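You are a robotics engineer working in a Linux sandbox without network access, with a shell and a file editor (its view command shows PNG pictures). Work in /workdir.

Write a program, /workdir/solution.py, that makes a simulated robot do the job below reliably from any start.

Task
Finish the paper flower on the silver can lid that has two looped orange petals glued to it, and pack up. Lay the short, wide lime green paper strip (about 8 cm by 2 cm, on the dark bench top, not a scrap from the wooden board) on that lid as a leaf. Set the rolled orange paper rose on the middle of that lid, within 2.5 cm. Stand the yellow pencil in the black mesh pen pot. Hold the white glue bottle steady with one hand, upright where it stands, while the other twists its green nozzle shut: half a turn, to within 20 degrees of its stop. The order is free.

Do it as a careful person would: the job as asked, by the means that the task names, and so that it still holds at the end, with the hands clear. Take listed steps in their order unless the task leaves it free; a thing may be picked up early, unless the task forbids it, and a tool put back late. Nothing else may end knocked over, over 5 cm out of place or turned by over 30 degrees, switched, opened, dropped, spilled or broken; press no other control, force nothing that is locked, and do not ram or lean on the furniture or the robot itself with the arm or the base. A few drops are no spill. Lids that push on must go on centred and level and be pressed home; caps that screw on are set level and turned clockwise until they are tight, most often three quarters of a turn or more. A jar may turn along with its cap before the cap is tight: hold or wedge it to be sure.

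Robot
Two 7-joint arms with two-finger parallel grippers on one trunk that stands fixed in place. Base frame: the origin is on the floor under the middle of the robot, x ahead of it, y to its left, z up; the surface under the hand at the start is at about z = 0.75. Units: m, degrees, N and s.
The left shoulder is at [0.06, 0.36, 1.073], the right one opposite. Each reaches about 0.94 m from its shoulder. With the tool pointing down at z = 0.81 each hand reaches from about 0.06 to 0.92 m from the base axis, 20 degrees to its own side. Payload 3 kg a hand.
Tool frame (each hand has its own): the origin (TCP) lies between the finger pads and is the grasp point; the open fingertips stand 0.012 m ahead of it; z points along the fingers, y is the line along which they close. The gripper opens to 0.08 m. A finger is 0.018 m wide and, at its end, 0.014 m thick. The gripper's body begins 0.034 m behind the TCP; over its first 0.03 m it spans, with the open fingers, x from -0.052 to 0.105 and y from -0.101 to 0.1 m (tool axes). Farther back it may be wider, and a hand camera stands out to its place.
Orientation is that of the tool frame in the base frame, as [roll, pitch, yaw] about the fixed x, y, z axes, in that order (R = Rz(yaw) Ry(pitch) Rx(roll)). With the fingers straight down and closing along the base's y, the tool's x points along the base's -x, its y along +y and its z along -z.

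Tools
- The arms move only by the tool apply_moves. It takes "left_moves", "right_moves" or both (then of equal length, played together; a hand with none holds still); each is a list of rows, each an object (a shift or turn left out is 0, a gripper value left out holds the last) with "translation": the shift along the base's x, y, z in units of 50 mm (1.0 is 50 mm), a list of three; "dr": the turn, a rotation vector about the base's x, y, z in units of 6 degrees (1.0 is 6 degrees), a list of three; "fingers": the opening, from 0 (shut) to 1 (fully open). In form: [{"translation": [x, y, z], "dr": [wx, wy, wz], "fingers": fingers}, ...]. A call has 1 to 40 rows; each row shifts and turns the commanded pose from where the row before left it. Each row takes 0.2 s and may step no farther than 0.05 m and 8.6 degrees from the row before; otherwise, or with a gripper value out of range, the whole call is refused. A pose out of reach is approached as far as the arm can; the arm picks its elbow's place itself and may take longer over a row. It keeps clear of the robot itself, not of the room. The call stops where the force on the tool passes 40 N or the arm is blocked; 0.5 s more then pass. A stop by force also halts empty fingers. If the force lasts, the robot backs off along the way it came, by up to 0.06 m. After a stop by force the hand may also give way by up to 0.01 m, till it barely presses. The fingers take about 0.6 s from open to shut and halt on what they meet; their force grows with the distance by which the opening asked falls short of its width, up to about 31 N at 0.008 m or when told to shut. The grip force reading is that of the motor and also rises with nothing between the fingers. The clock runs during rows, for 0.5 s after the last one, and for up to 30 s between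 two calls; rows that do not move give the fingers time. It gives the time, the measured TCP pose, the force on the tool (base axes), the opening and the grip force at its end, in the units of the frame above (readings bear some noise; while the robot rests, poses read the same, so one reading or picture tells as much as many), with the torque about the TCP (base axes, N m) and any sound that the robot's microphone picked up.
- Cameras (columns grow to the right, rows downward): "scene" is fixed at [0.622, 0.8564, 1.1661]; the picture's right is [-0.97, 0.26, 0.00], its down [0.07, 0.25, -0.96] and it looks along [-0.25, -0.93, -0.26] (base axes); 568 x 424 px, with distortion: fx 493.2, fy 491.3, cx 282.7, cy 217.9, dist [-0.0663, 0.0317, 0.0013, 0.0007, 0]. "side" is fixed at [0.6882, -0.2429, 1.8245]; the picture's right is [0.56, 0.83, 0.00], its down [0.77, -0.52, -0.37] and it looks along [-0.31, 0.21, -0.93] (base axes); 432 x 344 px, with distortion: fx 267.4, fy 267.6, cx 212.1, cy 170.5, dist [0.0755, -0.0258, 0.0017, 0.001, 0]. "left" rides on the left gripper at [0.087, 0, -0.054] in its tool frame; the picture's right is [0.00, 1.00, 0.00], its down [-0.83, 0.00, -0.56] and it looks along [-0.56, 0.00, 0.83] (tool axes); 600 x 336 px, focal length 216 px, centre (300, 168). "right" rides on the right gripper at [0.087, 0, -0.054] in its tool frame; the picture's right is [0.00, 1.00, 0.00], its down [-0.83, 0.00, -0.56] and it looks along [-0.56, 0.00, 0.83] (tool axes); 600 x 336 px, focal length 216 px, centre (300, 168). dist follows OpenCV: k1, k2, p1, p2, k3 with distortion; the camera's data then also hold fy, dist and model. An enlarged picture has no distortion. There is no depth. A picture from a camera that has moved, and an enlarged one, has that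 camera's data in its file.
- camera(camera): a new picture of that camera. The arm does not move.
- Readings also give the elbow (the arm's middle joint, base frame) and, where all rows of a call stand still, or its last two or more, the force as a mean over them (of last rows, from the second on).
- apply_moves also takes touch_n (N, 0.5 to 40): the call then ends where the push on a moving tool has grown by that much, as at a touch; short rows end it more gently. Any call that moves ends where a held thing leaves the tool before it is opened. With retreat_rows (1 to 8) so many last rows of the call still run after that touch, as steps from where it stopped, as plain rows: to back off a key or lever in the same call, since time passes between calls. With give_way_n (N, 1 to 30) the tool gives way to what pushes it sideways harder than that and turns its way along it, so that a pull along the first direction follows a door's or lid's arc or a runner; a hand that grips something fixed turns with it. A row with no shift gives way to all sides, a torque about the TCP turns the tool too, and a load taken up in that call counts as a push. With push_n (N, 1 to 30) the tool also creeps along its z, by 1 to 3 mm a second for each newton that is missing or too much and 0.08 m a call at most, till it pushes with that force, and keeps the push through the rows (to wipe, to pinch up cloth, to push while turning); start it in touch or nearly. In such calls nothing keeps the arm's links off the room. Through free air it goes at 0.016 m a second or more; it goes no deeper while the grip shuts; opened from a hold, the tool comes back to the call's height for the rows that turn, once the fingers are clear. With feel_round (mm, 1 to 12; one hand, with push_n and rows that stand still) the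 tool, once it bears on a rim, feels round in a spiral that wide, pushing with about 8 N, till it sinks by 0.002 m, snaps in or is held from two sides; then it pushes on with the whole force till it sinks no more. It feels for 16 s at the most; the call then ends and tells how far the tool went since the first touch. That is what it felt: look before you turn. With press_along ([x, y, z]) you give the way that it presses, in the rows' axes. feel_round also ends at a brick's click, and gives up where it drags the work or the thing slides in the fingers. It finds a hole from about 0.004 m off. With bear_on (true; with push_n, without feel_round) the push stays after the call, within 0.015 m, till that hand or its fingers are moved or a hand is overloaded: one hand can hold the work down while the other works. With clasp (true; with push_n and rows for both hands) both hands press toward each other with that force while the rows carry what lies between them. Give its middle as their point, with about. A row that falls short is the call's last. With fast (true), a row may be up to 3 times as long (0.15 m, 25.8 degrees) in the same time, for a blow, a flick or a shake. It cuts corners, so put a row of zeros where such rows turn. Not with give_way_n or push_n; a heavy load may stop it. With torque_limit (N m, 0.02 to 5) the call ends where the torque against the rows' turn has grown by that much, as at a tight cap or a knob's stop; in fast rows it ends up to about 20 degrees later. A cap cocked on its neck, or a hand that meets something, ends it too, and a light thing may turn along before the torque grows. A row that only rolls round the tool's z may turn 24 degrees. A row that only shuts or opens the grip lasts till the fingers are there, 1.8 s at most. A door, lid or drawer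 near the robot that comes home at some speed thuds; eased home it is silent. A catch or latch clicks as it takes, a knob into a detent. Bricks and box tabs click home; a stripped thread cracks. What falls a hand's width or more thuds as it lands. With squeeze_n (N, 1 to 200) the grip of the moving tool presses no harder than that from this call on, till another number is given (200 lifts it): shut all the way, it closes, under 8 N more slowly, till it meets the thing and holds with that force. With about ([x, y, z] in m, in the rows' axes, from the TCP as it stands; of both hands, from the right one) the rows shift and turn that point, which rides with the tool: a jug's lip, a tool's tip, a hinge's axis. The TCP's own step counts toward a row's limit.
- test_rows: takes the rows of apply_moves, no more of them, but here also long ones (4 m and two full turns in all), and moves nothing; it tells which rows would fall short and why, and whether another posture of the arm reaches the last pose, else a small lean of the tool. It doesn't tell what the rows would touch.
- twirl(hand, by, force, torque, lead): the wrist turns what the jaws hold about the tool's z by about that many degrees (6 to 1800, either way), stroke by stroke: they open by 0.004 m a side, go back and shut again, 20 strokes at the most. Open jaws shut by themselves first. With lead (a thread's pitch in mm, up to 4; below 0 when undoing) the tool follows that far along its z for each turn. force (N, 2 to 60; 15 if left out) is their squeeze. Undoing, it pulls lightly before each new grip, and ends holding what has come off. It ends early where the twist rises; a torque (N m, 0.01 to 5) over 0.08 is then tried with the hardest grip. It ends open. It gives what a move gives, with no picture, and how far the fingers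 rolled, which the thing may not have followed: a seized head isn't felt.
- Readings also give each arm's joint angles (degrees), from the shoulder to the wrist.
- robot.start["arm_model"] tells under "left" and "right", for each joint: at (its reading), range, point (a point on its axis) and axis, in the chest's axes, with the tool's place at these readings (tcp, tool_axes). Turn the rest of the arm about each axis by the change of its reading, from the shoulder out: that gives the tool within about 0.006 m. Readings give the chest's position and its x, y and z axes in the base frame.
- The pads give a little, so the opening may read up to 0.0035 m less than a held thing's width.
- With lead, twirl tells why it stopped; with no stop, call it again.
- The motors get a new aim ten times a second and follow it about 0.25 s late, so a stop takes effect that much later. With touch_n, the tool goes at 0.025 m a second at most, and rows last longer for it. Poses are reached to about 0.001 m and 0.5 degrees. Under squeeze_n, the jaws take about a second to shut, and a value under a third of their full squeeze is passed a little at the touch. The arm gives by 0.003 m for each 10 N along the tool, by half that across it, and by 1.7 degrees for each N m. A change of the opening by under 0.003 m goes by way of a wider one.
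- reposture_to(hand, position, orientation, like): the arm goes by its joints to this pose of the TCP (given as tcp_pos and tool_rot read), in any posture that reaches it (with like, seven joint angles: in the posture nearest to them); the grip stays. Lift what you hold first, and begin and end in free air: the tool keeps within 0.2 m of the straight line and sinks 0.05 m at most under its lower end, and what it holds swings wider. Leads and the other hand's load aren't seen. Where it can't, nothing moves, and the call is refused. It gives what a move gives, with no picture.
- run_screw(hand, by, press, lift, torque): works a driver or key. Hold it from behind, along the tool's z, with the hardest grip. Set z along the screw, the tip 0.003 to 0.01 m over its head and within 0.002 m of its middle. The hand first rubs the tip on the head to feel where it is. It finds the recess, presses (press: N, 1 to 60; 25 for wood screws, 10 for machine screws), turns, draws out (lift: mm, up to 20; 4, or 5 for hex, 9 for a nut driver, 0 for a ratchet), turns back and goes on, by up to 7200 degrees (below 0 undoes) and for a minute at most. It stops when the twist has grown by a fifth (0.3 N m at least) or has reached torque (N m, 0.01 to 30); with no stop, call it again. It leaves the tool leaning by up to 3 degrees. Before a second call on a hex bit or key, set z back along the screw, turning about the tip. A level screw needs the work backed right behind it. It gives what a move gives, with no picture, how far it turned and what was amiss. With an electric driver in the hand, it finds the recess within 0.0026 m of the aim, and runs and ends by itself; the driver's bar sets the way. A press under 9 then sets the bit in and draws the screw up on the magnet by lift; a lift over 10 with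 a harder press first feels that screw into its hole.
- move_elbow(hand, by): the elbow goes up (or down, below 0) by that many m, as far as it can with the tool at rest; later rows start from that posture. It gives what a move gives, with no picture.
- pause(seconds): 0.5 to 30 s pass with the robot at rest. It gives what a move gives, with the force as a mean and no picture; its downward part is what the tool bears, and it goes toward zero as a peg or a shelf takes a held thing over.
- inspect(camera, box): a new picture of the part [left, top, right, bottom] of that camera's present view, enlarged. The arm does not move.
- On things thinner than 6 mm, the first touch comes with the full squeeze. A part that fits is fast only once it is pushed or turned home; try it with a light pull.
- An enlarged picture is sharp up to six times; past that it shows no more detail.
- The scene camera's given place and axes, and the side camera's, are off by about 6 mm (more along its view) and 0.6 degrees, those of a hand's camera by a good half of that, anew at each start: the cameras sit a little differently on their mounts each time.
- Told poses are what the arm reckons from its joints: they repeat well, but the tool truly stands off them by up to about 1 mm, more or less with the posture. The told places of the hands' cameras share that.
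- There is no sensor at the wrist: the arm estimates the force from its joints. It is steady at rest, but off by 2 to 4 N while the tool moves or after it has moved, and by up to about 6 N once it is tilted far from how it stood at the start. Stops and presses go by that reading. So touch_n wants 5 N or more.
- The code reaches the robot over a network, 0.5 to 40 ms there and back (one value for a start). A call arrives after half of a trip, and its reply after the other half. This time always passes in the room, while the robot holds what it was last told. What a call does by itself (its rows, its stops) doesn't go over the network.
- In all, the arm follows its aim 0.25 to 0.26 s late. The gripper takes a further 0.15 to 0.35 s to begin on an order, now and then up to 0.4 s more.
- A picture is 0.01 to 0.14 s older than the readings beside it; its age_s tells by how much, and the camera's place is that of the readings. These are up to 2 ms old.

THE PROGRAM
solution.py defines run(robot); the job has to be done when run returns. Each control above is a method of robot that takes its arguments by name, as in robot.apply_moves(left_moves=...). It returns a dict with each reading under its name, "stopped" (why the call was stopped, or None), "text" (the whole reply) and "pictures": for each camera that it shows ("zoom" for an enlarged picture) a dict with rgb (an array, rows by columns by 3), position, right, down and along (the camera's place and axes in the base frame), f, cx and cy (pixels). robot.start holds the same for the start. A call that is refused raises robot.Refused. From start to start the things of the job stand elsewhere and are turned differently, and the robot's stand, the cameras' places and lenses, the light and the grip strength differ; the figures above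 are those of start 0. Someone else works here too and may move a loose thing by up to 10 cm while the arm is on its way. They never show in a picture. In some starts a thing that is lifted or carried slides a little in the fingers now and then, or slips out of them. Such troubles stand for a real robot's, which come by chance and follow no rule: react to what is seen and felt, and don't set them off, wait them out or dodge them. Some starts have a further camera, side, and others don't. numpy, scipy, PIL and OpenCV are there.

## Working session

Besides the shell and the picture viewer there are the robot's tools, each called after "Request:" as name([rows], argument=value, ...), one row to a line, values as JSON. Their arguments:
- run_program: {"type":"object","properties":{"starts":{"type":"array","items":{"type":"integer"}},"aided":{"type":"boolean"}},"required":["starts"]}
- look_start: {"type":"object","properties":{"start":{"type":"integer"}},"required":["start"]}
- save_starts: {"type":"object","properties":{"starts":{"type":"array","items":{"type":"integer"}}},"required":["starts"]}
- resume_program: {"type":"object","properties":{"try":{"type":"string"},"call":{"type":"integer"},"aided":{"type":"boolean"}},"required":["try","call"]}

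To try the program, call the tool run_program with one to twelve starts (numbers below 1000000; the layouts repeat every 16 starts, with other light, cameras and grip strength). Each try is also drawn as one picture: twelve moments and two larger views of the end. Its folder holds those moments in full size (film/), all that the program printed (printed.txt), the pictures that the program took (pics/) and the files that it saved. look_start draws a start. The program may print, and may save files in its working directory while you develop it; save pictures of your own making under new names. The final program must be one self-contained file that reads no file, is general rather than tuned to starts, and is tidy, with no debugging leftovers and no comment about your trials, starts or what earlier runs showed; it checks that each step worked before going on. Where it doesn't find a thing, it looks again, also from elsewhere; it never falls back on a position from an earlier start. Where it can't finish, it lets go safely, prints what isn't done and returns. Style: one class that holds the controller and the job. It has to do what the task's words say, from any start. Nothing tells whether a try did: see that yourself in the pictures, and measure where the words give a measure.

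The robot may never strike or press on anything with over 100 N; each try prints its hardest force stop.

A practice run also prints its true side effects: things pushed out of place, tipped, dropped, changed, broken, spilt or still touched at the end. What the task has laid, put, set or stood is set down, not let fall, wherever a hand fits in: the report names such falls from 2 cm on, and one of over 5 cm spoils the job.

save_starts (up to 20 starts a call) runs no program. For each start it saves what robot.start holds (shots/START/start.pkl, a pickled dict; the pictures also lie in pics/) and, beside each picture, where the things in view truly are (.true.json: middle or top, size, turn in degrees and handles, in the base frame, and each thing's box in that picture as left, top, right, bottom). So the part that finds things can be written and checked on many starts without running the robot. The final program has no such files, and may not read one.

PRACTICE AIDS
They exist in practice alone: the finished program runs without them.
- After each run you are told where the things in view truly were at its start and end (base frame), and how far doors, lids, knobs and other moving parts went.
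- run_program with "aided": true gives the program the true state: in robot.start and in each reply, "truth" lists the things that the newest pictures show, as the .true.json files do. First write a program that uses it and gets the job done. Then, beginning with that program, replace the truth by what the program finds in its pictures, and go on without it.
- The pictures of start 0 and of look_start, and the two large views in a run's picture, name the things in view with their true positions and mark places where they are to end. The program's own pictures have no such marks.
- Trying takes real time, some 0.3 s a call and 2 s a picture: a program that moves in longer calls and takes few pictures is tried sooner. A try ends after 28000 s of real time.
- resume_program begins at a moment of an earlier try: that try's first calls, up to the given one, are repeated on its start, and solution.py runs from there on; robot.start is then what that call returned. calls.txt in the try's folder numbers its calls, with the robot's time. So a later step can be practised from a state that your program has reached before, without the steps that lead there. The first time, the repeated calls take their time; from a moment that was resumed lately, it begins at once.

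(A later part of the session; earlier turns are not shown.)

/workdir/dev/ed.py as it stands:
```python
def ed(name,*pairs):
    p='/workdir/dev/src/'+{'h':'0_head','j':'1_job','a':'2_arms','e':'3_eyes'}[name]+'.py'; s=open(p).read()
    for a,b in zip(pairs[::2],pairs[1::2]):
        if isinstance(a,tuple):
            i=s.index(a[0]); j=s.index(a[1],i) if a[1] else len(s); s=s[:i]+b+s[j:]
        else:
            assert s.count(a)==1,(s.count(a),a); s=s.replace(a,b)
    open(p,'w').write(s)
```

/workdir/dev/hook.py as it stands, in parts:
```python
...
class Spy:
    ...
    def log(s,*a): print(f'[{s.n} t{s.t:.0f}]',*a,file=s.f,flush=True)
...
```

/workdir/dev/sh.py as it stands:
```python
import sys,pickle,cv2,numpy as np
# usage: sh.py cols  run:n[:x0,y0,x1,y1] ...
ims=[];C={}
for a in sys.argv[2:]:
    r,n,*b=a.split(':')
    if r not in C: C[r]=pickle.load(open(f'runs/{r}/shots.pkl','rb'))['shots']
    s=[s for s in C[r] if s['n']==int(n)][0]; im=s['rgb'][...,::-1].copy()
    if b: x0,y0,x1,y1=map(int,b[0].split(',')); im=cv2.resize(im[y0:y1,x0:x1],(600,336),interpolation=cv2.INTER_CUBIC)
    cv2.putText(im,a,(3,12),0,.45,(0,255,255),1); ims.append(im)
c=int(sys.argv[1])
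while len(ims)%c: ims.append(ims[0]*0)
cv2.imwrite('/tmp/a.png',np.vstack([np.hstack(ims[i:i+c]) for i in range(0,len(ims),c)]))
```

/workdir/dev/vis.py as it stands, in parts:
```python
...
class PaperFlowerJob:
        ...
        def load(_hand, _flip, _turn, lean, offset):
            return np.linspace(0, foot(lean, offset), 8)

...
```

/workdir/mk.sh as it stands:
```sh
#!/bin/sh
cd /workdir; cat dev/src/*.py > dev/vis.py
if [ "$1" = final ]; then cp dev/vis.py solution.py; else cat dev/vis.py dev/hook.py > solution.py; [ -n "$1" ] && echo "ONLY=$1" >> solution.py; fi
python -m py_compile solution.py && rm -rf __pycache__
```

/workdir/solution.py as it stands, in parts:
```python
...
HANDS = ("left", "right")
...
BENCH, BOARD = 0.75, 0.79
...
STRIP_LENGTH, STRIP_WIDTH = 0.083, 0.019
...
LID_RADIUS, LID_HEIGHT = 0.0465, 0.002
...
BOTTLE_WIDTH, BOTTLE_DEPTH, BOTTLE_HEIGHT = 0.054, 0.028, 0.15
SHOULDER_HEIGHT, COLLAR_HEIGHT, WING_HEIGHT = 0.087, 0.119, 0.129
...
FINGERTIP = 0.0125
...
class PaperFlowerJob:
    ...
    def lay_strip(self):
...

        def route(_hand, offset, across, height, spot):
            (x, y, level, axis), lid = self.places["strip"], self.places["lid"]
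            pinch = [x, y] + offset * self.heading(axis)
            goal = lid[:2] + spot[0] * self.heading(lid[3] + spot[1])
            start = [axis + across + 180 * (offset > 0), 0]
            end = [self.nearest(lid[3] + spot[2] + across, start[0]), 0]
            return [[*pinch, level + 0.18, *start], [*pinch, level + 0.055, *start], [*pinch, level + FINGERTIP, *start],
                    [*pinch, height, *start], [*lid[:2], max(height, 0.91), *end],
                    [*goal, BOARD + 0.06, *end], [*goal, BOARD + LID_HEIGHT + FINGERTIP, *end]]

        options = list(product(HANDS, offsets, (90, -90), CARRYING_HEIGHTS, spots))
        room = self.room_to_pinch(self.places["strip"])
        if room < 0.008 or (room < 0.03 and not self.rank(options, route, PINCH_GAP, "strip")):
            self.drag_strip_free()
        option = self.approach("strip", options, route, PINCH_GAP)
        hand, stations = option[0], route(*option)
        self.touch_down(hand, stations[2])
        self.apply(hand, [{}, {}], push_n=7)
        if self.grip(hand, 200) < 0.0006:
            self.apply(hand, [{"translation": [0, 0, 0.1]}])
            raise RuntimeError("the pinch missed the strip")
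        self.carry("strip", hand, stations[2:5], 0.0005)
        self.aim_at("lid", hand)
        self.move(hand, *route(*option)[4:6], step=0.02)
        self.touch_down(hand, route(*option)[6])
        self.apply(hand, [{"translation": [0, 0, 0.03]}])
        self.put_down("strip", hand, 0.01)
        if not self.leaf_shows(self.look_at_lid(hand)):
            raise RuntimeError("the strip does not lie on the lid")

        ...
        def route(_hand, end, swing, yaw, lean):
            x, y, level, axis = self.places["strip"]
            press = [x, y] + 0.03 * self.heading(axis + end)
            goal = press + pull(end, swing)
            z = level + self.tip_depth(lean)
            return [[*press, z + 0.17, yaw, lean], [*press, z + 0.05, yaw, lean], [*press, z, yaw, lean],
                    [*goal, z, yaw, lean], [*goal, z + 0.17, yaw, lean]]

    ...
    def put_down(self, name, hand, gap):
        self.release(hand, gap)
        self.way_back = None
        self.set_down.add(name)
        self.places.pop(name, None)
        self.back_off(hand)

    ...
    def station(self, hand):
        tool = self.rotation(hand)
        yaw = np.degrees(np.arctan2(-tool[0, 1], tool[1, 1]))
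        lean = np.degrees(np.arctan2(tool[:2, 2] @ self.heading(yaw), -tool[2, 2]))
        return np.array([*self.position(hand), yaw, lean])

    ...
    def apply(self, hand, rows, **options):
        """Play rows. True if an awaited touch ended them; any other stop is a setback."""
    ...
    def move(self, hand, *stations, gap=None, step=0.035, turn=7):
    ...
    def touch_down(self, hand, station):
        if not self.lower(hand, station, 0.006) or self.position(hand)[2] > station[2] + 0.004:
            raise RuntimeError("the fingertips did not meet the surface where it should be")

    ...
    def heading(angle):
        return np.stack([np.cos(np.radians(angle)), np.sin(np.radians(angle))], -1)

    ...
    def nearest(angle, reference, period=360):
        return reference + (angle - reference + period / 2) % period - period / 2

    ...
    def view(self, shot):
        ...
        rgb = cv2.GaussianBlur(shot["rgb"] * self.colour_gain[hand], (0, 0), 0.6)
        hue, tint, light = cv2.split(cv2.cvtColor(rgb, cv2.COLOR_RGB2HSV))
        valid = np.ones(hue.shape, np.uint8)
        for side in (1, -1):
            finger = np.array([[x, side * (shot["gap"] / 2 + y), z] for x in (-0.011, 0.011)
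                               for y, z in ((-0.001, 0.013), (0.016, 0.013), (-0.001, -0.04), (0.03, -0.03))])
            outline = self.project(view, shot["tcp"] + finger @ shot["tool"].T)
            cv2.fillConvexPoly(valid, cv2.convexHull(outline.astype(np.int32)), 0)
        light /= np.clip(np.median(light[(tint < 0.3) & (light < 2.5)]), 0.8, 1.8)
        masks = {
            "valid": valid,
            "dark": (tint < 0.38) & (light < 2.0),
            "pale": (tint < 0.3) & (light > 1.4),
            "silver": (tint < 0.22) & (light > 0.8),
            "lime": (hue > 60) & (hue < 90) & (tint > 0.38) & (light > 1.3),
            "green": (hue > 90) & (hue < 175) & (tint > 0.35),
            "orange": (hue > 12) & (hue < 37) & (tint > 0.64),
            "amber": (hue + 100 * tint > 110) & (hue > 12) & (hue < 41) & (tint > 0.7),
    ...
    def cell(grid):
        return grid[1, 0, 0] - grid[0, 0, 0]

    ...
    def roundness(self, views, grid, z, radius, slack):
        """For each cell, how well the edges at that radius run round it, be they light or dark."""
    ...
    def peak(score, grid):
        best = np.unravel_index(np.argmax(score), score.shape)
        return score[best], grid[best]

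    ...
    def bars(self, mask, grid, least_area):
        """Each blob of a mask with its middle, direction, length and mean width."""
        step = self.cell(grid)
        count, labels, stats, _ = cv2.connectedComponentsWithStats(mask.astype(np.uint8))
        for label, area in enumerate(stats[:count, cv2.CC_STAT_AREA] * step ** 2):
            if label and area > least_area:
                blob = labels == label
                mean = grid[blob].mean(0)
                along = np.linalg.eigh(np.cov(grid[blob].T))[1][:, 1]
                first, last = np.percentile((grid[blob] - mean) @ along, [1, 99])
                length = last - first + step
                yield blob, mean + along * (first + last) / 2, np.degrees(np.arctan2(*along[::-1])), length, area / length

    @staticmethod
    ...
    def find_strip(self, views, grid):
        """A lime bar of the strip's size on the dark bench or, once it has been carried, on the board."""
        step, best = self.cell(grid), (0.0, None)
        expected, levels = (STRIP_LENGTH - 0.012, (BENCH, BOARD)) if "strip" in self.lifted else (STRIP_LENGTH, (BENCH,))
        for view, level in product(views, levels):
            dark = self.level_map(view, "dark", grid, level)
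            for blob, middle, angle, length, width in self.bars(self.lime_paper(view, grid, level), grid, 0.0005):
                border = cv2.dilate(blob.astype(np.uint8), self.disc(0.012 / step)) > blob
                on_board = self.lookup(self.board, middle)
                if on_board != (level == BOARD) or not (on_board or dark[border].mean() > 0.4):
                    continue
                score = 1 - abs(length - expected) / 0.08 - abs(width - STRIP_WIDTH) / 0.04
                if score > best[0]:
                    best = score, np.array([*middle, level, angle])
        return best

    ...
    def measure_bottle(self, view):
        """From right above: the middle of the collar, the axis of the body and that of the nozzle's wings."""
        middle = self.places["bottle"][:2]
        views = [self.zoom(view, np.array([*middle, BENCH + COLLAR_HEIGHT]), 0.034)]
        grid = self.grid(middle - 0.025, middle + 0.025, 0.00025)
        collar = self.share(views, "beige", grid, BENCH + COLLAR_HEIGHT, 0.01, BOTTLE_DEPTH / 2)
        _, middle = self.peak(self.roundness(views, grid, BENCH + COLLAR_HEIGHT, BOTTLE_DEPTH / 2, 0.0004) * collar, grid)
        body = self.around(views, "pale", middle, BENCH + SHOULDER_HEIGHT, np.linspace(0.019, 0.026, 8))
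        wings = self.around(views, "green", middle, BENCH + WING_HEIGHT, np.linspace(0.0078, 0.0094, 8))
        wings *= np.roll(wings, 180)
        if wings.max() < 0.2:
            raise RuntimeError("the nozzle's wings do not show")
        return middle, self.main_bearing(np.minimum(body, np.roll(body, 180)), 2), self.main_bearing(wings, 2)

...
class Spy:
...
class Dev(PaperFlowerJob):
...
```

```bash
cd /workdir && sed -n '/== stand/,$p' runs/035_start161/log.txt | cut -c1-170; grep -l "held thing left" runs/*/log.txt; grep -h "held thing left" runs/*/log.txt | grep SETBACK | cut -c1-50,130-230
```

```text
[63 t92] == stand the pencil in the pot
[66 t101] begin pencil ('left', 0, 150, 12, 0.062) [  36   -4  -16  120    4   75 -157] cost (2.7, 36)
[68 t103] see pencil True 0.98 [   0.451    0.178    0.75  -176.665] err [0.6 1.8] 
[70 t104] see pencil True 0.97 [   0.451    0.177    0.75  -176.792] err [0.9 1.3] 
[72 t107] lower False dz -0.2 gap 0.0307 [0.1, -1.6, 1.1]
[73 t109] grip left 0.0056 30.1 [   0.513    0.181    0.764 -176.821   12.   ] [0.3, -1.3, 1.0]
[74 t113] STOP apply_moves stopped in row 13 (left hand): the held thing left the tool; the commanded pose is now the measured one
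[74 t113] SETBACK RuntimeError: stopped in row 13 (left hand): the held thing left the tool; the commanded pose is now the measured one ['attempt', 'stand_pencil', 'carry
[80 t124] begin None ('right', 330) [ 47   9  15 106  13  64  86] cost (0.6, 35)
[82 t125] see pot True 0.96 [0.252 0.227 0.75  0.   ] err [1. 0.] 
[90 t135] begin None ('left',) [  3  -2  12 111   9 104  14] cost (1.4, 2)
[99 t148] begin None ('right',) [  3  -2  11 111   9 105  14] cost (1.4, 2)
[105 t154] see pencil True 1.00 [  0.45   0.16   0.75 166.25] err [ 1.8 -2.1] tilt 62
[108 t164] begin pencil ('left', 0, 150, 12, 0.042) [  45   -6  -19  121    0   76 -168] cost (3.5, 19)
[110 t165] see pencil True 0.97 [  0.449   0.163   0.75  166.143] err [0.9 1.1] tilt 62
[112 t167] see pencil True 0.95 [  0.449   0.163   0.75  166.27 ] err [1.5 0.7] tilt 62
[114 t170] lower False dz -0.2 gap 0.0299 [-1.1, -0.3, 1.1]
[115 t172] grip left 0.0053 23.8 [  0.491   0.153   0.765 166.141  11.9  ] [-1.5, -1.7, -1.8]
[118 t181] see pot True 0.83 [0.25  0.225 0.75  0.   ] err [-1. -2.] 
[121 t187] lower False dz 0.5 gap 0.0053 [0.7, -1.1, 1.0]
[127 t197] begin None ('right', 0) [32 19 36 95  2 75 66] cost (1.0, 33)
[129 t198] see pot True 0.85 [0.252 0.227 0.75  0.   ] err [1. 0.] 
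[133 t201] == lay the strip on the lid
[137 t210] begin strip ('left', 0.018, -90, 0.87, (0.033, 135, -65)) [ 42  12  15 102  -4  67 -34] cost (0.8, 149)
[139 t213] see strip True 0.86 [  0.43   -0.15    0.75  178.293] err [-0.3 -0.3] lies_open 1.0
[141 t214] see strip True 0.88 [  0.431  -0.153   0.75  177.832] err [ 0.6 -2.6] lies_open 1.0
[143 t217] lower True dz 1.0 gap 0.0152 [-0.5, -0.6, 0.7]
[145 t220] grip left 0.0013 30.1 [  0.414  -0.153   0.763 -92.6    -0.1  ] [-3.3, -0.2, 7.5]
[148 t225] see lid True 0.98 [ 0.708 -0.07   0.79  19.282] err [-2. -1.] 
[151 t230] lower True dz 0.9 gap 0.0013 [0.0, 1.0, 0.9]
[156 t235] see lid True 0.84 [ 0.709 -0.067  0.79  19.102] err [-1.  2.] 
[156 t235] leaf False
[156 t235] SETBACK RuntimeError: the strip does not lie on the lid ['attempt', 'lay_strip']
[160 t243] begin None ('right', 150) [  30    9    2  108  -15   58 -110] cost (0.5, 28)
[162 t244] see lid True 0.88 [ 0.71  -0.069  0.79  18.205] err [0. 0.] 
[162 t244] leaf False
[166 t251] begin None ('left',) [  4  -2  10 110   9 105  14] cost (1.4, 2)
[175 t261] begin None ('right',) [  3  -2  12 111   9 104  14] cost (1.4, 2)
[181 t267] see strip True 0.78 [  0.667  -0.044   0.79  133.96 ] err [-0.1 -1.1] lies_open 0.72
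[184 t274] begin None ('left', 180) [  15    7   25  112  -15   52 -132] cost (0.5, 34)
[186 t275] see strip True 0.74 [  0.664  -0.039   0.79  134.106] err [-2.6  3.9] lies_open 0.72
[187 t275] pleat -0.028
[191 t285] begin strip ('right', np.float64(-0.028), -90, 0.87, (0.033, 225, 65)) [ 27  12  -2 101   0  67 -19] cost (0.6, 90)
[193 t286] see strip True 0.72 [  0.665  -0.04    0.79  135.744] err [-2.   3.3] lies_open 0.72
[195 t288] see strip True 0.70 [  0.666  -0.038   0.79  137.731] err [-0.9  4.7] lies_open 0.72
[197 t291] lower True dz 2.9 gap 0.0155 [-0.7, -0.3, 0.9]
[199 t294] grip right 0.0014 29.8 [ 0.688 -0.056  0.805 47.599  0.4  ] [-1.4, 0.0, 6.5]
[202 t297] see lid True 1.01 [ 0.717 -0.073  0.79  22.019] err [ 0. -1.] 
[205 t302] lower True dz 1.1 gap 0.0013 [-0.7, 0.9, 1.2]
[210 t307] see lid True 1.00 [ 0.717 -0.074  0.79  21.071] err [ 0. -2.] 
[210 t307] leaf True
[210 t307] == set the rose on the lid
[213 t312] begin rose ('right', 30, 0, 0.87, 0) [ 27  12  11 102  -2  66   9] cost (0.5, 215)
[215 t315] see rose True 0.99 [0.659 0.099 0.79  0.   ] err [ 1. -1.] 
[217 t316] see rose True 0.96 [0.657 0.098 0.79  0.   ] err [-1. -2.] 
[219 t322] lower False dz -1.5 gap 0.08 [0.2, 0.4, 0.1]
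[220 t326] grip right 0.0522 5.7 [ 0.657  0.098  0.805 30.3   -0.1  ] [0.5, 0.4, -0.2]
[223 t329] see lid True 1.04 [ 0.717 -0.075  0.79  21.181] err [ 0. -3.] 
[226 t334] lower False dz -0.1 gap 0.0522 [-0.9, 0.2, 0.3]
[230 t337] see lid True 0.93 [ 0.716 -0.074  0.79  20.884] err [-1. -2.] 
[230 t337] see rose True 0.77 [ 0.723 -0.075  0.79   0.   ] err [ 1. -1.] tilt 1
[230 t337] == lay the strip on the lid
[233 t344] begin None ('right', 180) [   9    6   19  113  -12   49 -146] cost (0.5, 25)
[235 t345] see lid True 1.00 [ 0.716 -0.072  0.79  19.999] err [-1.  0.] 
[235 t345] leaf True
[235 t345] == take the hands away
[237 t351] end cpu 23
runs/014_start6/log.txt
runs/016_start13/log.txt
runs/024_start13/log.txt
runs/030_start86/log.txt
runs/034_start140/log.txt
runs/035_start161/log.txt
[71 t106] SETBACK RuntimeError: stopped in row 6 (d one ['attempt', 'stand_pencil', 'carry', 'move', 'apply']
[125 t193] SETBACK RuntimeError: stopped in row 8 red one ['attempt', 'set_rose', 'carry', 'move', 'apply']
[26 t43] SETBACK RuntimeError: stopped in row 10 (d one ['attempt', 'set_rose', 'move', 'apply']
[32 t196] SETBACK RuntimeError: stopped in row 5 (d one ['attempt', 'stand_pencil', 'move', 'apply']
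[73 t250] SETBACK RuntimeError: stopped in row 4 (d one ['attempt', 'stand_pencil', 'carry', 'move', 'apply']
[30 t52] SETBACK RuntimeError: stopped in row 22 (d one ['attempt', 'stand_pencil', 'carry', 'move', 'apply']
[74 t113] SETBACK RuntimeError: stopped in row 13 ed one ['attempt', 'stand_pencil', 'carry', 'move', 'apply']
```

```bash
cd /workdir && python dev/sh.py 2 035_start161:141 035_start161:148 035_start161:156:180,40,420,175 035_start161:186:200,20,440,155 035_start161:210:180,40,420,175 035_start161:235:200,20,440,155; python - <<'E'
import pickle,numpy as np
S=pickle.load(open('runs/035_start161/shots.pkl','rb'))['shots']
for s in S:
    if s['n'] in (141,148,156,162,186,202,210,235):
        t=s['truth'].get('paper strip'); print(s['n'],s['hand'],s['tcp'],s['gap'],t['centre'],t.get('lies_open'),t.get('own_corners'))
E
```

```text
141 left [ 0.4115 -0.1508  0.8057] 0.0152 [0.43, -0.15, 0.75] 1.0 [[0.389, -0.139, 0.75], [0.388, -0.158, 0.75], [0.471, -0.161, 0.75], [0.472, -0.142, 0.75]]
148 left [ 0.7099 -0.0706  0.9103] 0.0013 [0.714, -0.074, 0.879] 0.53 [[0.707, -0.052, 0.89], [0.693, -0.066, 0.89], [0.718, -0.095, 0.847], [0.73, -0.079, 0.846]]
156 left [ 0.6783 -0.0554  0.9698] 0.0102 [0.667, -0.043, 0.793] 0.72 [[0.671, -0.034, 0.792], [0.658, -0.048, 0.792], [0.639, -0.029, 0.79], [0.653, -0.016, 0.79]]
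162 right [ 0.6472 -0.0322  0.9966] 0.0795 [0.667, -0.043, 0.793] 0.72 [[0.671, -0.034, 0.792], [0.658, -0.048, 0.792], [0.639, -0.029, 0.79], [0.653, -0.016, 0.79]]
186 left [ 0.5957 -0.0438  0.9957] 0.08 [0.667, -0.043, 0.793] 0.72 [[0.671, -0.034, 0.792], [0.658, -0.048, 0.792], [0.639, -0.029, 0.79], [0.653, -0.016, 0.79]]
202 right [ 0.7106 -0.0688  0.9101] 0.0013 [0.709, -0.055, 0.889] 0.54 [[0.719, -0.054, 0.888], [0.699, -0.051, 0.888], [0.702, -0.029, 0.874], [0.721, -0.032, 0.874]]
210 right [ 0.704  -0.1033  0.9709] 0.0102 [0.702, -0.084, 0.793] 0.65 [[0.712, -0.081, 0.798], [0.692, -0.08, 0.798], [0.693, -0.055, 0.792], [0.713, -0.056, 0.792]]
235 right [ 0.6447 -0.0746  0.9964] 0.08 [0.701, -0.085, 0.793] 0.62 [[0.711, -0.082, 0.792], [0.692, -0.08, 0.792], [0.693, -0.056, 0.792], [0.713, -0.057, 0.792]]
```

View /tmp/a.png

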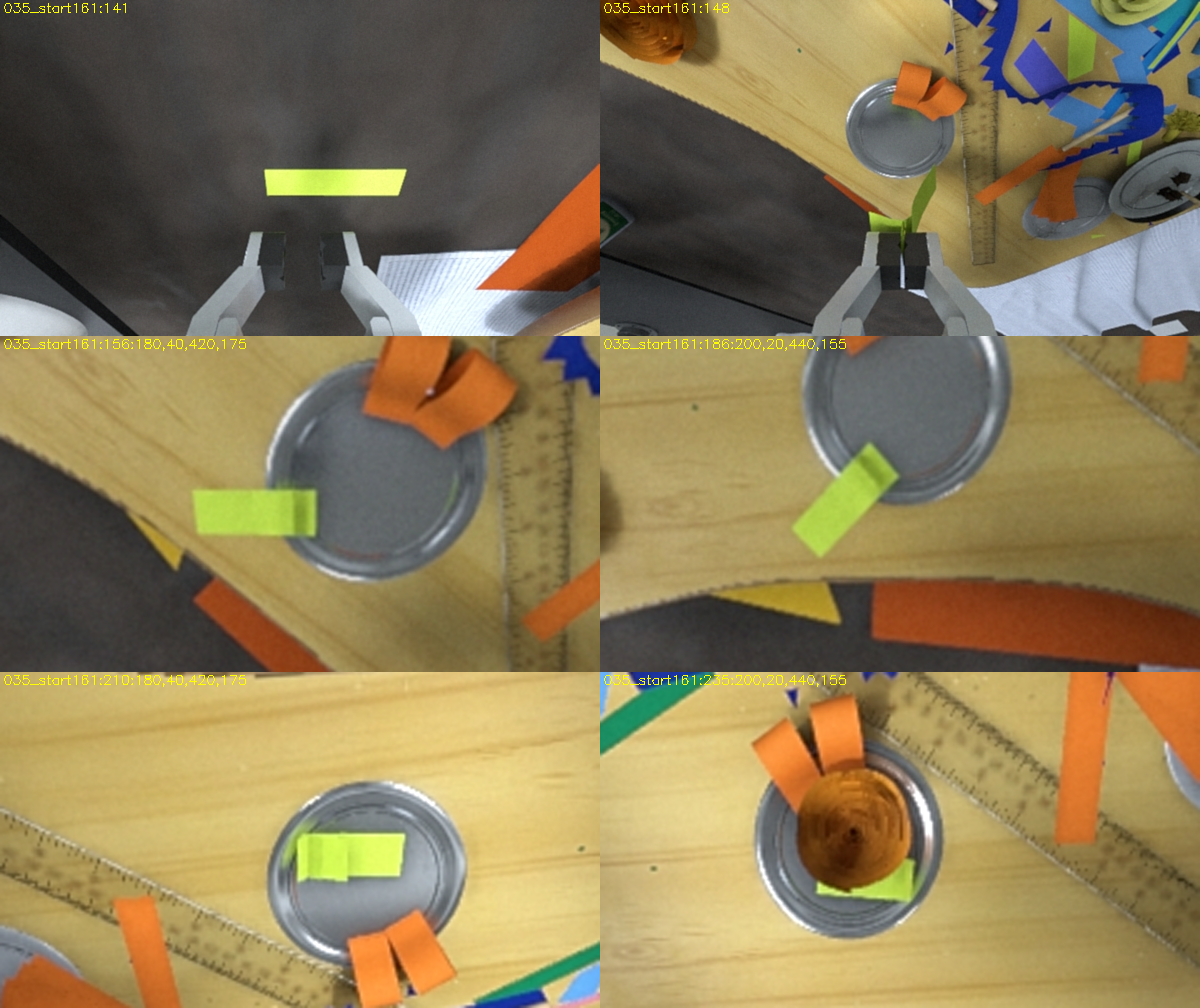

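```bash
cd /workdir && cat > dev/droop.py <<'E'
import pickle,numpy as np,glob,sys,re
for f in sorted(sum((glob.glob(f'runs/{a}_*/shots.pkl') for a in sys.argv[1:]),[])):
    S=pickle.load(open(f,'rb'))['shots']; out=[]
    for s in S:
        t=s['truth'].get('paper strip')
        if t and s['gap']<0.003 and t['centre'][2]>0.84 and 'own_corners' in t:
            c=np.array(t['own_corners']); tip=s['tcp']+0.0125*s['tool'][:,2]; d=(np.array([c[:2].mean(0),c[2:].mean(0)])-tip)@s['tool']
            k=np.argmax(np.linalg.norm(d,axis=1)); out.append('flap side %3.0f down %3.0f | stub %3.0f %3.0f gap %.1f'%(abs(d[k,1])*1000,d[k,2]*1000,abs(d[1-k,1])*1000,d[1-k,2]*1000,s['gap']*1000))
    t=S[-1]['truth'].get('paper strip'); print(f.split('/')[1],out,t and t.get('lies_open'))
E
python dev/droop.py 017 025 028 035
```

```text
017_start11 ['flap side  45 down  22 | stub  15   1 gap 1.8'] 0.94
017_start16 ['flap side  51 down  19 | stub  15   6 gap 1.8'] 0.99
017_start26 ['flap side  58 down  32 | stub   5   2 gap 1.6'] 0.99
017_start47 [] 1.0
017_start52 ['flap side  50 down  18 | stub  15   4 gap 1.7'] 0.99
017_start9 ['flap side  49 down  10 | stub  15   4 gap 1.3'] 0.92
025_start13 ['flap side  45 down  22 | stub  17   1 gap 1.8'] 0.94
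025_start47 ['flap side  45 down  22 | stub  16   3 gap 1.5'] 0.99
025_start65 ['flap side  45 down  22 | stub  15   1 gap 1.8'] 0.95
025_start67 ['flap side  51 down  20 | stub  15   6 gap 1.8'] 1.0
025_start69 ['flap side  42 down  28 | stub   5   1 gap 1.4'] 0.81
025_start72 ['flap side  54 down  27 | stub  11   4 gap 1.7'] 1.0
025_start74 ['flap side  45 down  22 | stub  16   3 gap 1.7'] 0.94
025_start78 ['flap side  53 down   8 | stub  14   6 gap 1.8'] 0.97
028_start82 [] 0.44
028_start86 ['flap side  53 down  14 | stub  16   5 gap 1.3'] 0.99
028_start87 ['flap side  49 down  24 | stub  14   1 gap 1.6'] 0.97
028_start92 ['flap side  48 down  28 | stub  15   1 gap 1.4'] 0.97
035_start144 ['flap side  52 down  15 | stub  17   5 gap 1.2'] 0.99
035_start147 ['flap side  51 down  21 | stub  15   7 gap 1.4'] 0.99
035_start148 ['flap side  49 down  -0 | stub  20  11 gap 1.4'] 0.97
035_start153 ['flap side  49 down  27 | stub  15   7 gap 1.4'] 1.0
035_start154 ['flap side  45 down  31 | stub  15   5 gap 1.3'] 0.99
035_start159 ['flap side  48 down  27 | stub  16   6 gap 1.4'] 1.0
035_start161 ['flap side  22 down  51 | stub  15   8 gap 1.3', 'flap side  38 down  24 | stub  16  10 gap 1.3'] 0.62
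035_start166 ['flap side  52 down  22 | stub  14   7 gap 1.3'] 1.0
```

```bash
cd /workdir && python - <<'E'
exec(open('dev/ed.py').read())
ed('j',('''        def route(_hand, offset, across, height, spot):''','''        options = list(product(HANDS, offsets'''),
'''        def route(_hand, offset, across, height, spot):
            """The way down to the lid is slanted, so that a drooping end trails instead of folding under."""
            (x, y, level, axis), lid = self.places["strip"], self.places["lid"]
            pinch = [x, y] + offset * self.heading(axis)
            goal = lid[:2] + spot[0] * self.heading(lid[3] + spot[1])
            tip, low = goal + 0.045 * self.heading(lid[3] + spot[2]), BOARD + LID_HEIGHT + FINGERTIP
            start = [axis + across + 180 * (offset > 0), 0]
            end = [self.nearest(lid[3] + spot[2] + across, start[0]), 0]
            return [[*pinch, level + 0.18, *start], [*pinch, level + 0.055, *start],
                    [*pinch, level + FINGERTIP, *start], [*pinch, height, *start], [*lid[:2], max(height, 0.91), *end],
                    [*tip, low + 0.058, *end], [*goal, low + 0.022, *end], [*goal, low, *end]]

''',
'''        self.move(hand, *route(*option)[4:6], step=0.02)
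        self.touch_down(hand, route(*option)[6])
''','''        self.move(hand, *route(*option)[4:7], step=0.012)
        self.touch_down(hand, route(*option)[7])
''')
E
./mk.sh && cat >> solution.py <<'E'
def run(robot):
    for h in HANDS:
        if h not in robot.start['pictures']: robot.start['pictures'][h]=robot.camera(camera=h)['pictures'][h]
    J=Dev(Spy(robot)); hand='left'; self=J
    lid=np.array([0.708,-0.07,0.79,19.282]); spot=(0.033,135,-65); end=list(J.station(hand)[3:])
    goal = lid[:2] + spot[0] * self.heading(lid[3] + spot[1])
    tip, low = goal + 0.045 * self.heading(lid[3] + spot[2]), BOARD + LID_HEIGHT + FINGERTIP
    J.move(hand,[*tip, low + 0.058, *end], [*goal, low + 0.022, *end],step=0.012)
    J.touch_down(hand,[*goal,low,*end]); self.apply(hand, [{"translation": [0, 0, 0.03]}]); self.put_down("strip", hand, 0.01)
    J.move(hand,J.station(hand)+[0,0,0.08,0,0]); robot.camera(camera=hand)
E
```

```text
(no output)
```

Request:
resume_program(try="035_start161", call=148, aided=true)

```text
start 161: the program ran to its end; ended at 235 s after 9 calls; force stops 0; side effects: none; picture: runs/036_start161/film.png
truly, at the start (base frame, m): paper strip middle [0.43, -0.15, 0.75], its own corners [[0.389, -0.139, 0.75], [0.388, -0.158, 0.75], [0.471, -0.161, 0.75], [0.472, -0.142, 0.75]], 100% lying open; can lid with two petals middle [0.71, -0.069, 0.791], turned -90.0 degrees; paper rose middle [0.658, 0.1, 0.801], turned 75.0 degrees; pencil middle [0.45, 0.176, 0.753], turned 3.0 degrees; pen pot middle [0.251, 0.227, 0.799], turned 166.0 degrees; glue bottle middle [0.347, 0.111, 0.808], turned 52.0 degrees; glue nozzle middle [0.347, 0.111, 0.879], turned to 180.0 degrees (shut 0.0, open 180.0); paper petal middle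 [0.753, -0.066, 0.802], its own corners [[0.735, -0.06, 0.793], [0.738, -0.079, 0.792], [0.769, -0.073, 0.806], [0.766, -0.054, 0.806]], 99% lying open; paper petal middle [0.744, -0.044, 0.801], its own corners [[0.725, -0.044, 0.792], [0.734, -0.061, 0.793], [0.762, -0.044, 0.804], [0.753, -0.028, 0.804]], 100% lying open; ruler middle [0.735, -0.154, 0.791], turned -121.0 degrees; glue gun switch middle [0.62, 0.495, 0.907], slid to 0.0 (shut 0.0, open 0.012); paper strip middle [0.757, -0.179, 0.792], its own corners [[0.715, -0.171, 0.792], [0.715, -0.191, 0.792], [0.798, -0.188, 0.793], [0.798, -0.168, 0.792]], 100% lying open; hot glue stick middle [0.581, 0.488, 0.884], slid to 0.0 (shut 0.0, open 0.044); paper sheet middle [0.62, -0.17, 0.751], its own corners [[0.59, -0.058, 0.75], [0.567, -0.279, 0.751], [0.654, -0.285, 0.751], [0.671, -0.058, 0.75]], 100% lying open; paper strip middle [0.78, -0.214, 0.792], its own corners [[0.802, -0.177, 0.79], [0.744, -0.237, 0.794], [0.758, -0.25, 0.794], [0.816, -0.191, 0.79]], 100% lying open; zigzag paper strip middle [0.821, -0.125, 0.799], its own corners [[0.786, -0.079, 0.792], [0.774, -0.185, 0.792], [0.862, -0.183, 0.81], [0.833, -0.015, 0.793]], 100% lying open
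truly, at the end (base frame, m): paper strip middle [0.69, -0.068, 0.797], its own corners [[0.675, -0.038, 0.791], [0.662, -0.052, 0.79], [0.71, -0.102, 0.792], [0.724, -0.089, 0.792]], 95% lying open; can lid with two petals middle [0.71, -0.07, 0.791], turned -90.0 degrees; paper rose middle [0.658, 0.1, 0.801], turned 75.0 degrees; pencil middle [0.24, 0.236, 0.823], turned 136.0 degrees; pen pot middle [0.251, 0.227, 0.799], turned 166.0 degrees; glue bottle middle [0.346, 0.111, 0.808], turned 52.0 degrees; glue nozzle middle [0.346, 0.111, 0.879], turned to 0.0 degrees (shut 0.0, open 180.0); paper petal middle [0.745, -0.044, 0.801], its own corners [[0.725, -0.045, 0.792], [0.735, -0.061, 0.793], [0.763, -0.045, 0.804], [0.753, -0.028, 0.804]], 100% lying open; paper petal middle [0.753, -0.067, 0.802], its own corners [[0.735, -0.06, 0.793], [0.739, -0.079, 0.792], [0.77, -0.073, 0.806], [0.767, -0.055, 0.806]], 92% lying open; paper snip middle [0.78, -0.046, 0.79], its own corners [[0.774, -0.047, 0.79], [0.774, -0.047, 0.79], [0.783, -0.049, 0.79], [0.782, -0.042, 0.79]], 100% lying open; ruler middle [0.735, -0.154, 0.791], turned -121.0 degrees; paper scrap middle [0.772, 0.027, 0.79], its own corners [[0.747, 0.061, 0.79], [0.788, -0.013, 0.79], [0.798, -0.006, 0.79], [0.756, 0.067, 0.79]], 100% lying open; long bamboo stick middle [0.801, -0.008, 0.795], turned -74.0 degrees; paper scrap middle [0.797, -0.011, 0.79], its own corners [[0.782, 0.023, 0.79], [0.8, -0.05, 0.79], [0.816, -0.046, 0.79], [0.79, 0.028, 0.79]], 100% lying open; paper sheet middle [0.633, 0.001, 0.75], its own corners [[0.616, 0.038, 0.75], [0.598, -0.039, 0.75], [0.652, -0.02, 0.75], [0.666, 0.026, 0.75]], 100% lying open; paper strip middle [0.757, -0.179, 0.792], its own corners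 [[0.715, -0.171, 0.792], [0.715, -0.191, 0.792], [0.798, -0.188, 0.793], [0.798, -0.168, 0.792]], 100% lying open
truly, parts that move: glue nozzle turns from 0 (shut) to 180 (open) degrees: 180 at the start, -0 to 180 on the way, 0 at the end; glue gun switch slides from 0 (shut) to 12 (open) mm: 0 at the start, 0 to 0 on the way, 0 at the end; hot glue stick slides from 0 (shut) to 44 (open) mm: 0 at the start, 0 to 0 on the way, 0 at the end; glue gun trigger slides from 0 (shut) to 10 (open) mm: -0 at the start, -0 to -0 on the way, -0 at the end
```

```bash
cd /workdir && python - <<'E'
import glob,re
for f in sorted(glob.glob('runs/0[123]*/log.txt')):
    L=open(f).read().split('\n'); opt=None
    for i,l in enumerate(L):
        if 'begin pencil' in l: opt=re.search(r'\((.*?)\)',l).group(1); j=i
        if opt and re.search(r'\] grip ',l) and i-j<8:
            nxt=' '.join(L[i+1:i+5]); m=re.search(r'grip (\w+) (\S+) (\S+) \[(.*?)\]',l); z=m.group(4).split()[2]
            print(f.split('/')[1],opt.replace("'",''),m.group(2),m.group(3),z,'SLIP' if 'held thing' in nxt else 'dev' if 'dev drop' in nxt else ''); opt=None
E
```

```text
011_start1 left, 180, 150 0.0053 26.3 0.765 
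011_start5 left, 180, 150 0.0055 27.9 0.765 
012_start0 left, 0, 150 0.0053 25.7 0.765 
012_start10 right, 0, -90 0.0053 22.9 0.764 
012_start15 right, 180, -30 0.0053 22.8 0.765 
012_start3 left, 180, 30 0.0053 27.2 0.765 
012_start4 left, 0, 90 0.0053 28.0 0.764 
012_start8 left, 0, 150 0.0055 23.5 0.765 
014_start2 left, 180, 60 0.0055 23.6 0.765 
014_start32 left, 0, 150 0.0052 32.7 0.765 
014_start35 left, 180, 0 0.0052 27.9 0.765 
014_start36 left, 0, 90 0.0054 22.5 0.765 
014_start6 left, 0, 150 0.0055 21.8 0.765 SLIP
014_start6 left, 0, 90 0.0055 22.2 0.765 
014_start7 left, 180, 60 0.0056 24.9 0.765 
016_start11 left, 180, 0 0.0055 26.9 0.765 
016_start12 left, 0, 120 0.0052 26.2 0.766 
016_start13 left, 180, 90 0.0054 24.7 0.765 
016_start14 left, 180, 30 0.0053 27.1 0.765 
016_start48 left, 0, 150 0.0054 23.0 0.765 
017_start11 left, 180, 0, 12, 0.062 0.0054 26.9 0.766 
017_start16 left, 0, 150, 12, 0.062 0.0053 23.0 0.765 
017_start26 right, 0, -150, 12, 0.062 0.0053 30.9 0.765 
017_start47 right, 180, 50, 12, 0.062 0.0053 26.5 0.764 
017_start52 left, 0, 100, 12, 0.062 0.0055 23.5 0.765 
017_start9 left, 0, 150, 12, 0.042 0.0055 27.0 0.764 
025_start13 left, 180, 100, 12, 0.062 0.0054 24.7 0.765 
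025_start47 right, 180, -50, 12, 0.062 0.0057 26.0 0.765 
025_start65 left, 0, 150, 12, 0.062 0.0053 24.0 0.765 
025_start67 left, 180, 0, 12, 0.062 0.0052 32.2 0.765 
025_start69 right, 0, -150, 12, 0.042 0.0053 29.7 0.766 
025_start72 left, 0, 150, 12, 0.062 0.0055 28.6 0.766 
025_start74 right, 0, -150, 12, 0.062 0.0055 24.1 0.764 
025_start78 left, 180, 50, 12, 0.062 0.0055 21.7 0.765 
028_start82 left, 180, 0, 12, 0.062 0.0055 27.2 0.765 dev
028_start82 right, 0, -150, 12, 0.062 0.0057 27.1 0.764 dev
028_start82 left, 180, 100, 12, 0.062 0.0055 26.9 0.764 
028_start86 right, 0, -150, 12, 0.062 0.0053 22.1 0.764 dev
028_start86 right, 0, -100, 12, 0.042 0.0055 21.5 0.766 dev
028_start87 left, 180, 50, 12, 0.062 0.0054 24.0 0.764 dev
028_start87 right, 0, -150, 12, 0.042 0.0053 24.0 0.765 dev
028_start87 left, 0, 150, 12, 0.042 0.0054 23.7 0.765 
028_start92 left, 0, 150, 12, 0.062 0.0053 21.1 0.765 dev
028_start92 left, 180, 50, 12, 0.062 0.0056 20.4 0.765 dev
028_start92 left, 180, 150, 12, 0.062 0.0053 20.8 0.765 
030_start86 left, 180, -100, 12, 0.062, 25 0.0053 22.3 0.765 SLIP
030_start86 left, 180, 0, 12, 0.042, -25 0.0053 23.4 0.767 SLIP
030_start86 left, 180, 0, 12, 0.042, 25 0.0053 22.6 0.765 
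031_start129 left, 0, 150, 12, 0.042, -25 0.0054 26.5 0.764 
031_start130 left, 180, 50, 12, 0.062, 25 0.0054 24.7 0.765 
031_start133 left, 0, 150, 12, 0.062, 25 0.0 19.7 0.765 
031_start133 right, 0, -150, 12, 0.062, -25 0.0054 26.9 0.767 
031_start134 left, 180, 0, 12, 0.042, -25 0.0053 24.3 0.766 
031_start135 left, 180, 50, 12, 0.062, -25 0.0 5.4 0.767 
031_start135 left, 180, 100, 12, 0.062, -25 0.0051 23.8 0.765 
032_start86 left, 180, 0, 12, 0.042 0.0054 22.3 0.766 
034_start136 left, 0, 150, 27, 0.042 0.0057 26.7 0.766 
034_start137 left, 0, 150, 12, 0.042 0.0053 26.8 0.765 
034_start139 left, 180, 50, 12, 0.062 0.0054 25.7 0.765 
034_start140 left, 0, 150, 27, 0.042 0.0056 24.9 0.765 SLIP
034_start140 right, 0, -150, 27, 0.042 0.0059 23.8 0.765 
034_start140 right, 0, 150, 27, 0.042 0.0059 24.9 0.766 
035_start144 left, 0, 150, 12, 0.062 0.0053 20.8 0.764 
035_start147 left, 180, 50, 12, 0.062 0.0053 24.3 0.765 
035_start148 left, 0, 100, 12, 0.062 0.0054 23.7 0.764 
035_start153 left, 0, 150, 12, 0.042 0.0054 21.8 0.765 
035_start154 right, 0, -150, 12, 0.062 0.0055 25.2 0.765 
035_start159 left, 180, 50, 12, 0.062 0.0053 21.8 0.765 
035_start161 left, 0, 150, 12, 0.062 0.0056 30.1 0.764 SLIP
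035_start161 left, 0, 150, 12, 0.042 0.0053 23.8 0.765 
035_start166 right, 0, -150, 12, 0.062 0.0055 21.5 0.765 
```

```bash
cd /workdir && python - <<'E'
exec(open('dev/ed.py').read())
ed('e','''        light /= np.clip(np.median(light[(tint < 0.3) & (light < 2.5)]), 0.8, 1.8)
''','''        grey = light[(tint < 0.3) & (light < 2.5)]
        light /= np.clip(np.median(grey), 0.8, 1.8) if grey.size else 1
''')
E
./mk.sh final; awk 'length>120{print FILENAME": "FNR": "length}' dev/src/*.py; python -m pyflakes solution.py 2>&1 | head; python - <<'E'
import re
s=open('/workdir/solution.py').read()
for n in re.findall(r'def (\w+)',s)+re.findall(r'\b([A-Z][A-Z_]{2,})\b',s)+re.findall(r'self\.(\w+) =',s):
    if len(re.findall(r'\b'+n+r'\b',s))<2: print('unused',n)
E
grep -n "" dev/src/1_job.py | sed -n 122,200p
```

```text
dev/src/3_eyes.py: 172: 122
dev/src/3_eyes.py: 196: 121
dev/src/3_eyes.py: 272: 122
python3.13: No module named pyflakes
unused __init__
unused INTER_LINEAR
unused MORPH_ELLIPSE
unused CC_STAT_AREA
122:            return
123:        strip = self.places["strip"]
124:        axes = self.heading(strip[3] + np.array([0, 90]))
125:        feet = np.array([middle - strip[:2] for name, middle, *_ in self.solids() if name == "bottle"]) @ axes.T
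126:        clear = np.array([STRIP_LENGTH, STRIP_WIDTH]) / 2 + BOTTLE_DEPTH / 2
127:        if (np.abs(feet) < clear).all(1).any():
128:            side = np.copysign(1, feet[:, 1].sum())
129:            shift = side * (clear[1] + 0.005 - min(side * feet[:, 1])) * axes[1]
130:            way = self.station(hand) + [[0, 0, 0.004, 0, 0], [*shift, 0.004, 0, 0], [*shift, 0, 0, 0]]
131:            self.move(hand, *way, step=0.002)
132:            self.places["bottle"][:2] += shift
133:
134:    def lay_strip(self):
135:        """Pinch a pleat into one end of the strip, and lay the flat end where the rose will rest on it."""
136:        self.locate("lid")
137:        if "strip" in self.set_down and self.leaf_shows(self.look_down_on("lid")):
138:            return
139:        self.locate("strip")
140:        offsets = (PINCH_OFFSET, -PINCH_OFFSET)
141:        if "strip" in self.lifted:
142:            offsets = (self.find_pleat(self.look_down_on("strip")),)
143:        # Where the pleat goes on the lid: radius, bearing from the petals, and the way the flat end points.
144:        if "rose" in self.set_down:
145:            spots = [(0.043, 180 + 22 * side, 90 * side) for side in (1, -1)]
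146:        else:
147:            spots = [(0.033, 180 + swing, swing + skew) for swing, skew in product((-45, -20, 20, 45), (-20, 20))]
148:
149:        def route(_hand, offset, across, height, spot):
150:            """The way down to the lid is slanted, so that a drooping end trails instead of folding under."""
151:            (x, y, level, axis), lid = self.places["strip"], self.places["lid"]
152:            pinch = [x, y] + offset * self.heading(axis)
153:            goal = lid[:2] + spot[0] * self.heading(lid[3] + spot[1])
154:            tip, low = goal + 0.045 * self.heading(lid[3] + spot[2]), BOARD + LID_HEIGHT + FINGERTIP
155:            start = [axis + across + 180 * (offset > 0), 0]
156:            end = [self.nearest(lid[3] + spot[2] + across, start[0]), 0]
157:            return [[*pinch, level + 0.18, *start], [*pinch, level + 0.055, *start],
158:                    [*pinch, level + FINGERTIP, *start], [*pinch, height, *start], [*lid[:2], max(height, 0.91), *end],
159:                    [*tip, low + 0.058, *end], [*goal, low + 0.022, *end], [*goal, low, *end]]
160:
161:        options = list(product(HANDS, offsets, (90, -90), CARRYING_HEIGHTS, spots))
162:        room = self.room_to_pinch(self.places["strip"])
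163:        if room < 0.008 or (room < 0.03 and not self.rank(options, route, PINCH_GAP, "strip")):
164:            self.drag_strip_free()
165:        option = self.approach("strip", options, route, PINCH_GAP)
166:        hand, stations = option[0], route(*option)
167:        self.touch_down(hand, stations[2])
168:        self.apply(hand, [{}, {}], push_n=7)
169:        if self.grip(hand, 200) < 0.0006:
170:            self.apply(hand, [{"translation": [0, 0, 0.1]}])
171:            raise RuntimeError("the pinch missed the strip")
172:        self.carry("strip", hand, stations[2:5], 0.0005)
173:        self.aim_at("lid", hand)
174:        self.move(hand, *route(*option)[4:7], step=0.012)
175:        self.touch_down(hand, route(*option)[7])
176:        self.apply(hand, [{"translation": [0, 0, 0.03]}])
177:        self.put_down("strip", hand, 0.01)
178:        if not self.leaf_shows(self.look_at_lid(hand)):
179:            raise RuntimeError("the strip does not lie on the lid")
180:
181:    def room_to_pinch(self, strip):
182:        x, y, level, axis = strip
183:        pinches = np.array([[*([x, y] + offset * self.heading(axis)), level + FINGERTIP, axis + across, 0]
184:                            for offset, across in product((PINCH_OFFSET, -PINCH_OFFSET), (90, -90))])
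185:        return self.room(self.placed(self.hand_points(), pinches)).min(-1).max()
186:
187:    def drag_strip_free(self):
188:        """Slide the strip away by one end, under the shut fingertips, where a neighbour leaves no room."""
189:        def pull(end, swing):
190:            return 0.11 * self.heading(self.places["strip"][3] + end + swing)
191:
192:        def route(_hand, end, swing, yaw, lean):
193:            x, y, level, axis = self.places["strip"]
194:            press = [x, y] + 0.03 * self.heading(axis + end)
195:            goal = press + pull(end, swing)
196:            z = level + self.tip_depth(lean)
197:            return [[*press, z + 0.17, yaw, lean], [*press, z + 0.05, yaw, lean], [*press, z, yaw, lean],
198:                    [*goal, z, yaw, lean], [*goal, z + 0.17, yaw, lean]]
199:
200:        goals = {way: self.places["strip"] + [*pull(*way), 0, 0] for way in product((0, 180), (0, -40, 40))}
```

```bash
cd /workdir && python - <<'E'
exec(open('dev/ed.py').read())
ed('e','''                yield blob, mean + along * (first + last) / 2, np.degrees(np.arctan2(*along[::-1])), length, area / length
''','''                middle, direction = mean + along * (first + last) / 2, np.degrees(np.arctan2(along[1], along[0]))
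                yield blob, middle, direction, length, area / length
''',
'''        step, best = self.cell(grid), (0.0, None)
        expected, levels = (STRIP_LENGTH - 0.012, (BENCH, BOARD)) if "strip" in self.lifted else (STRIP_LENGTH, (BENCH,))
''','''        step, best = self.cell(grid), (0.0, None)
        expected, levels = STRIP_LENGTH, (BENCH,)
        if "strip" in self.lifted:
            expected, levels = STRIP_LENGTH - 0.012, (BENCH, BOARD)
''',
'''        _, middle = self.peak(self.roundness(views, grid, BENCH + COLLAR_HEIGHT, BOTTLE_DEPTH / 2, 0.0004) * collar, grid)
''','''        edge = self.roundness(views, grid, BENCH + COLLAR_HEIGHT, BOTTLE_DEPTH / 2, 0.0004)
        _, middle = self.peak(edge * collar, grid)
''')
E
./mk.sh final; awk 'length>120' solution.py; grep -n -i "truth\|open(\|pickle\|print(" solution.py; md5sum solution.py
```

```text
95:        print("Not done: " + "; ".join(undone) if undone else "All done.")
106:                print(f"Could not yet {what}: {setback}")
371d9e3d3d1d26959e8ede0648e00aa8  solution.py
```

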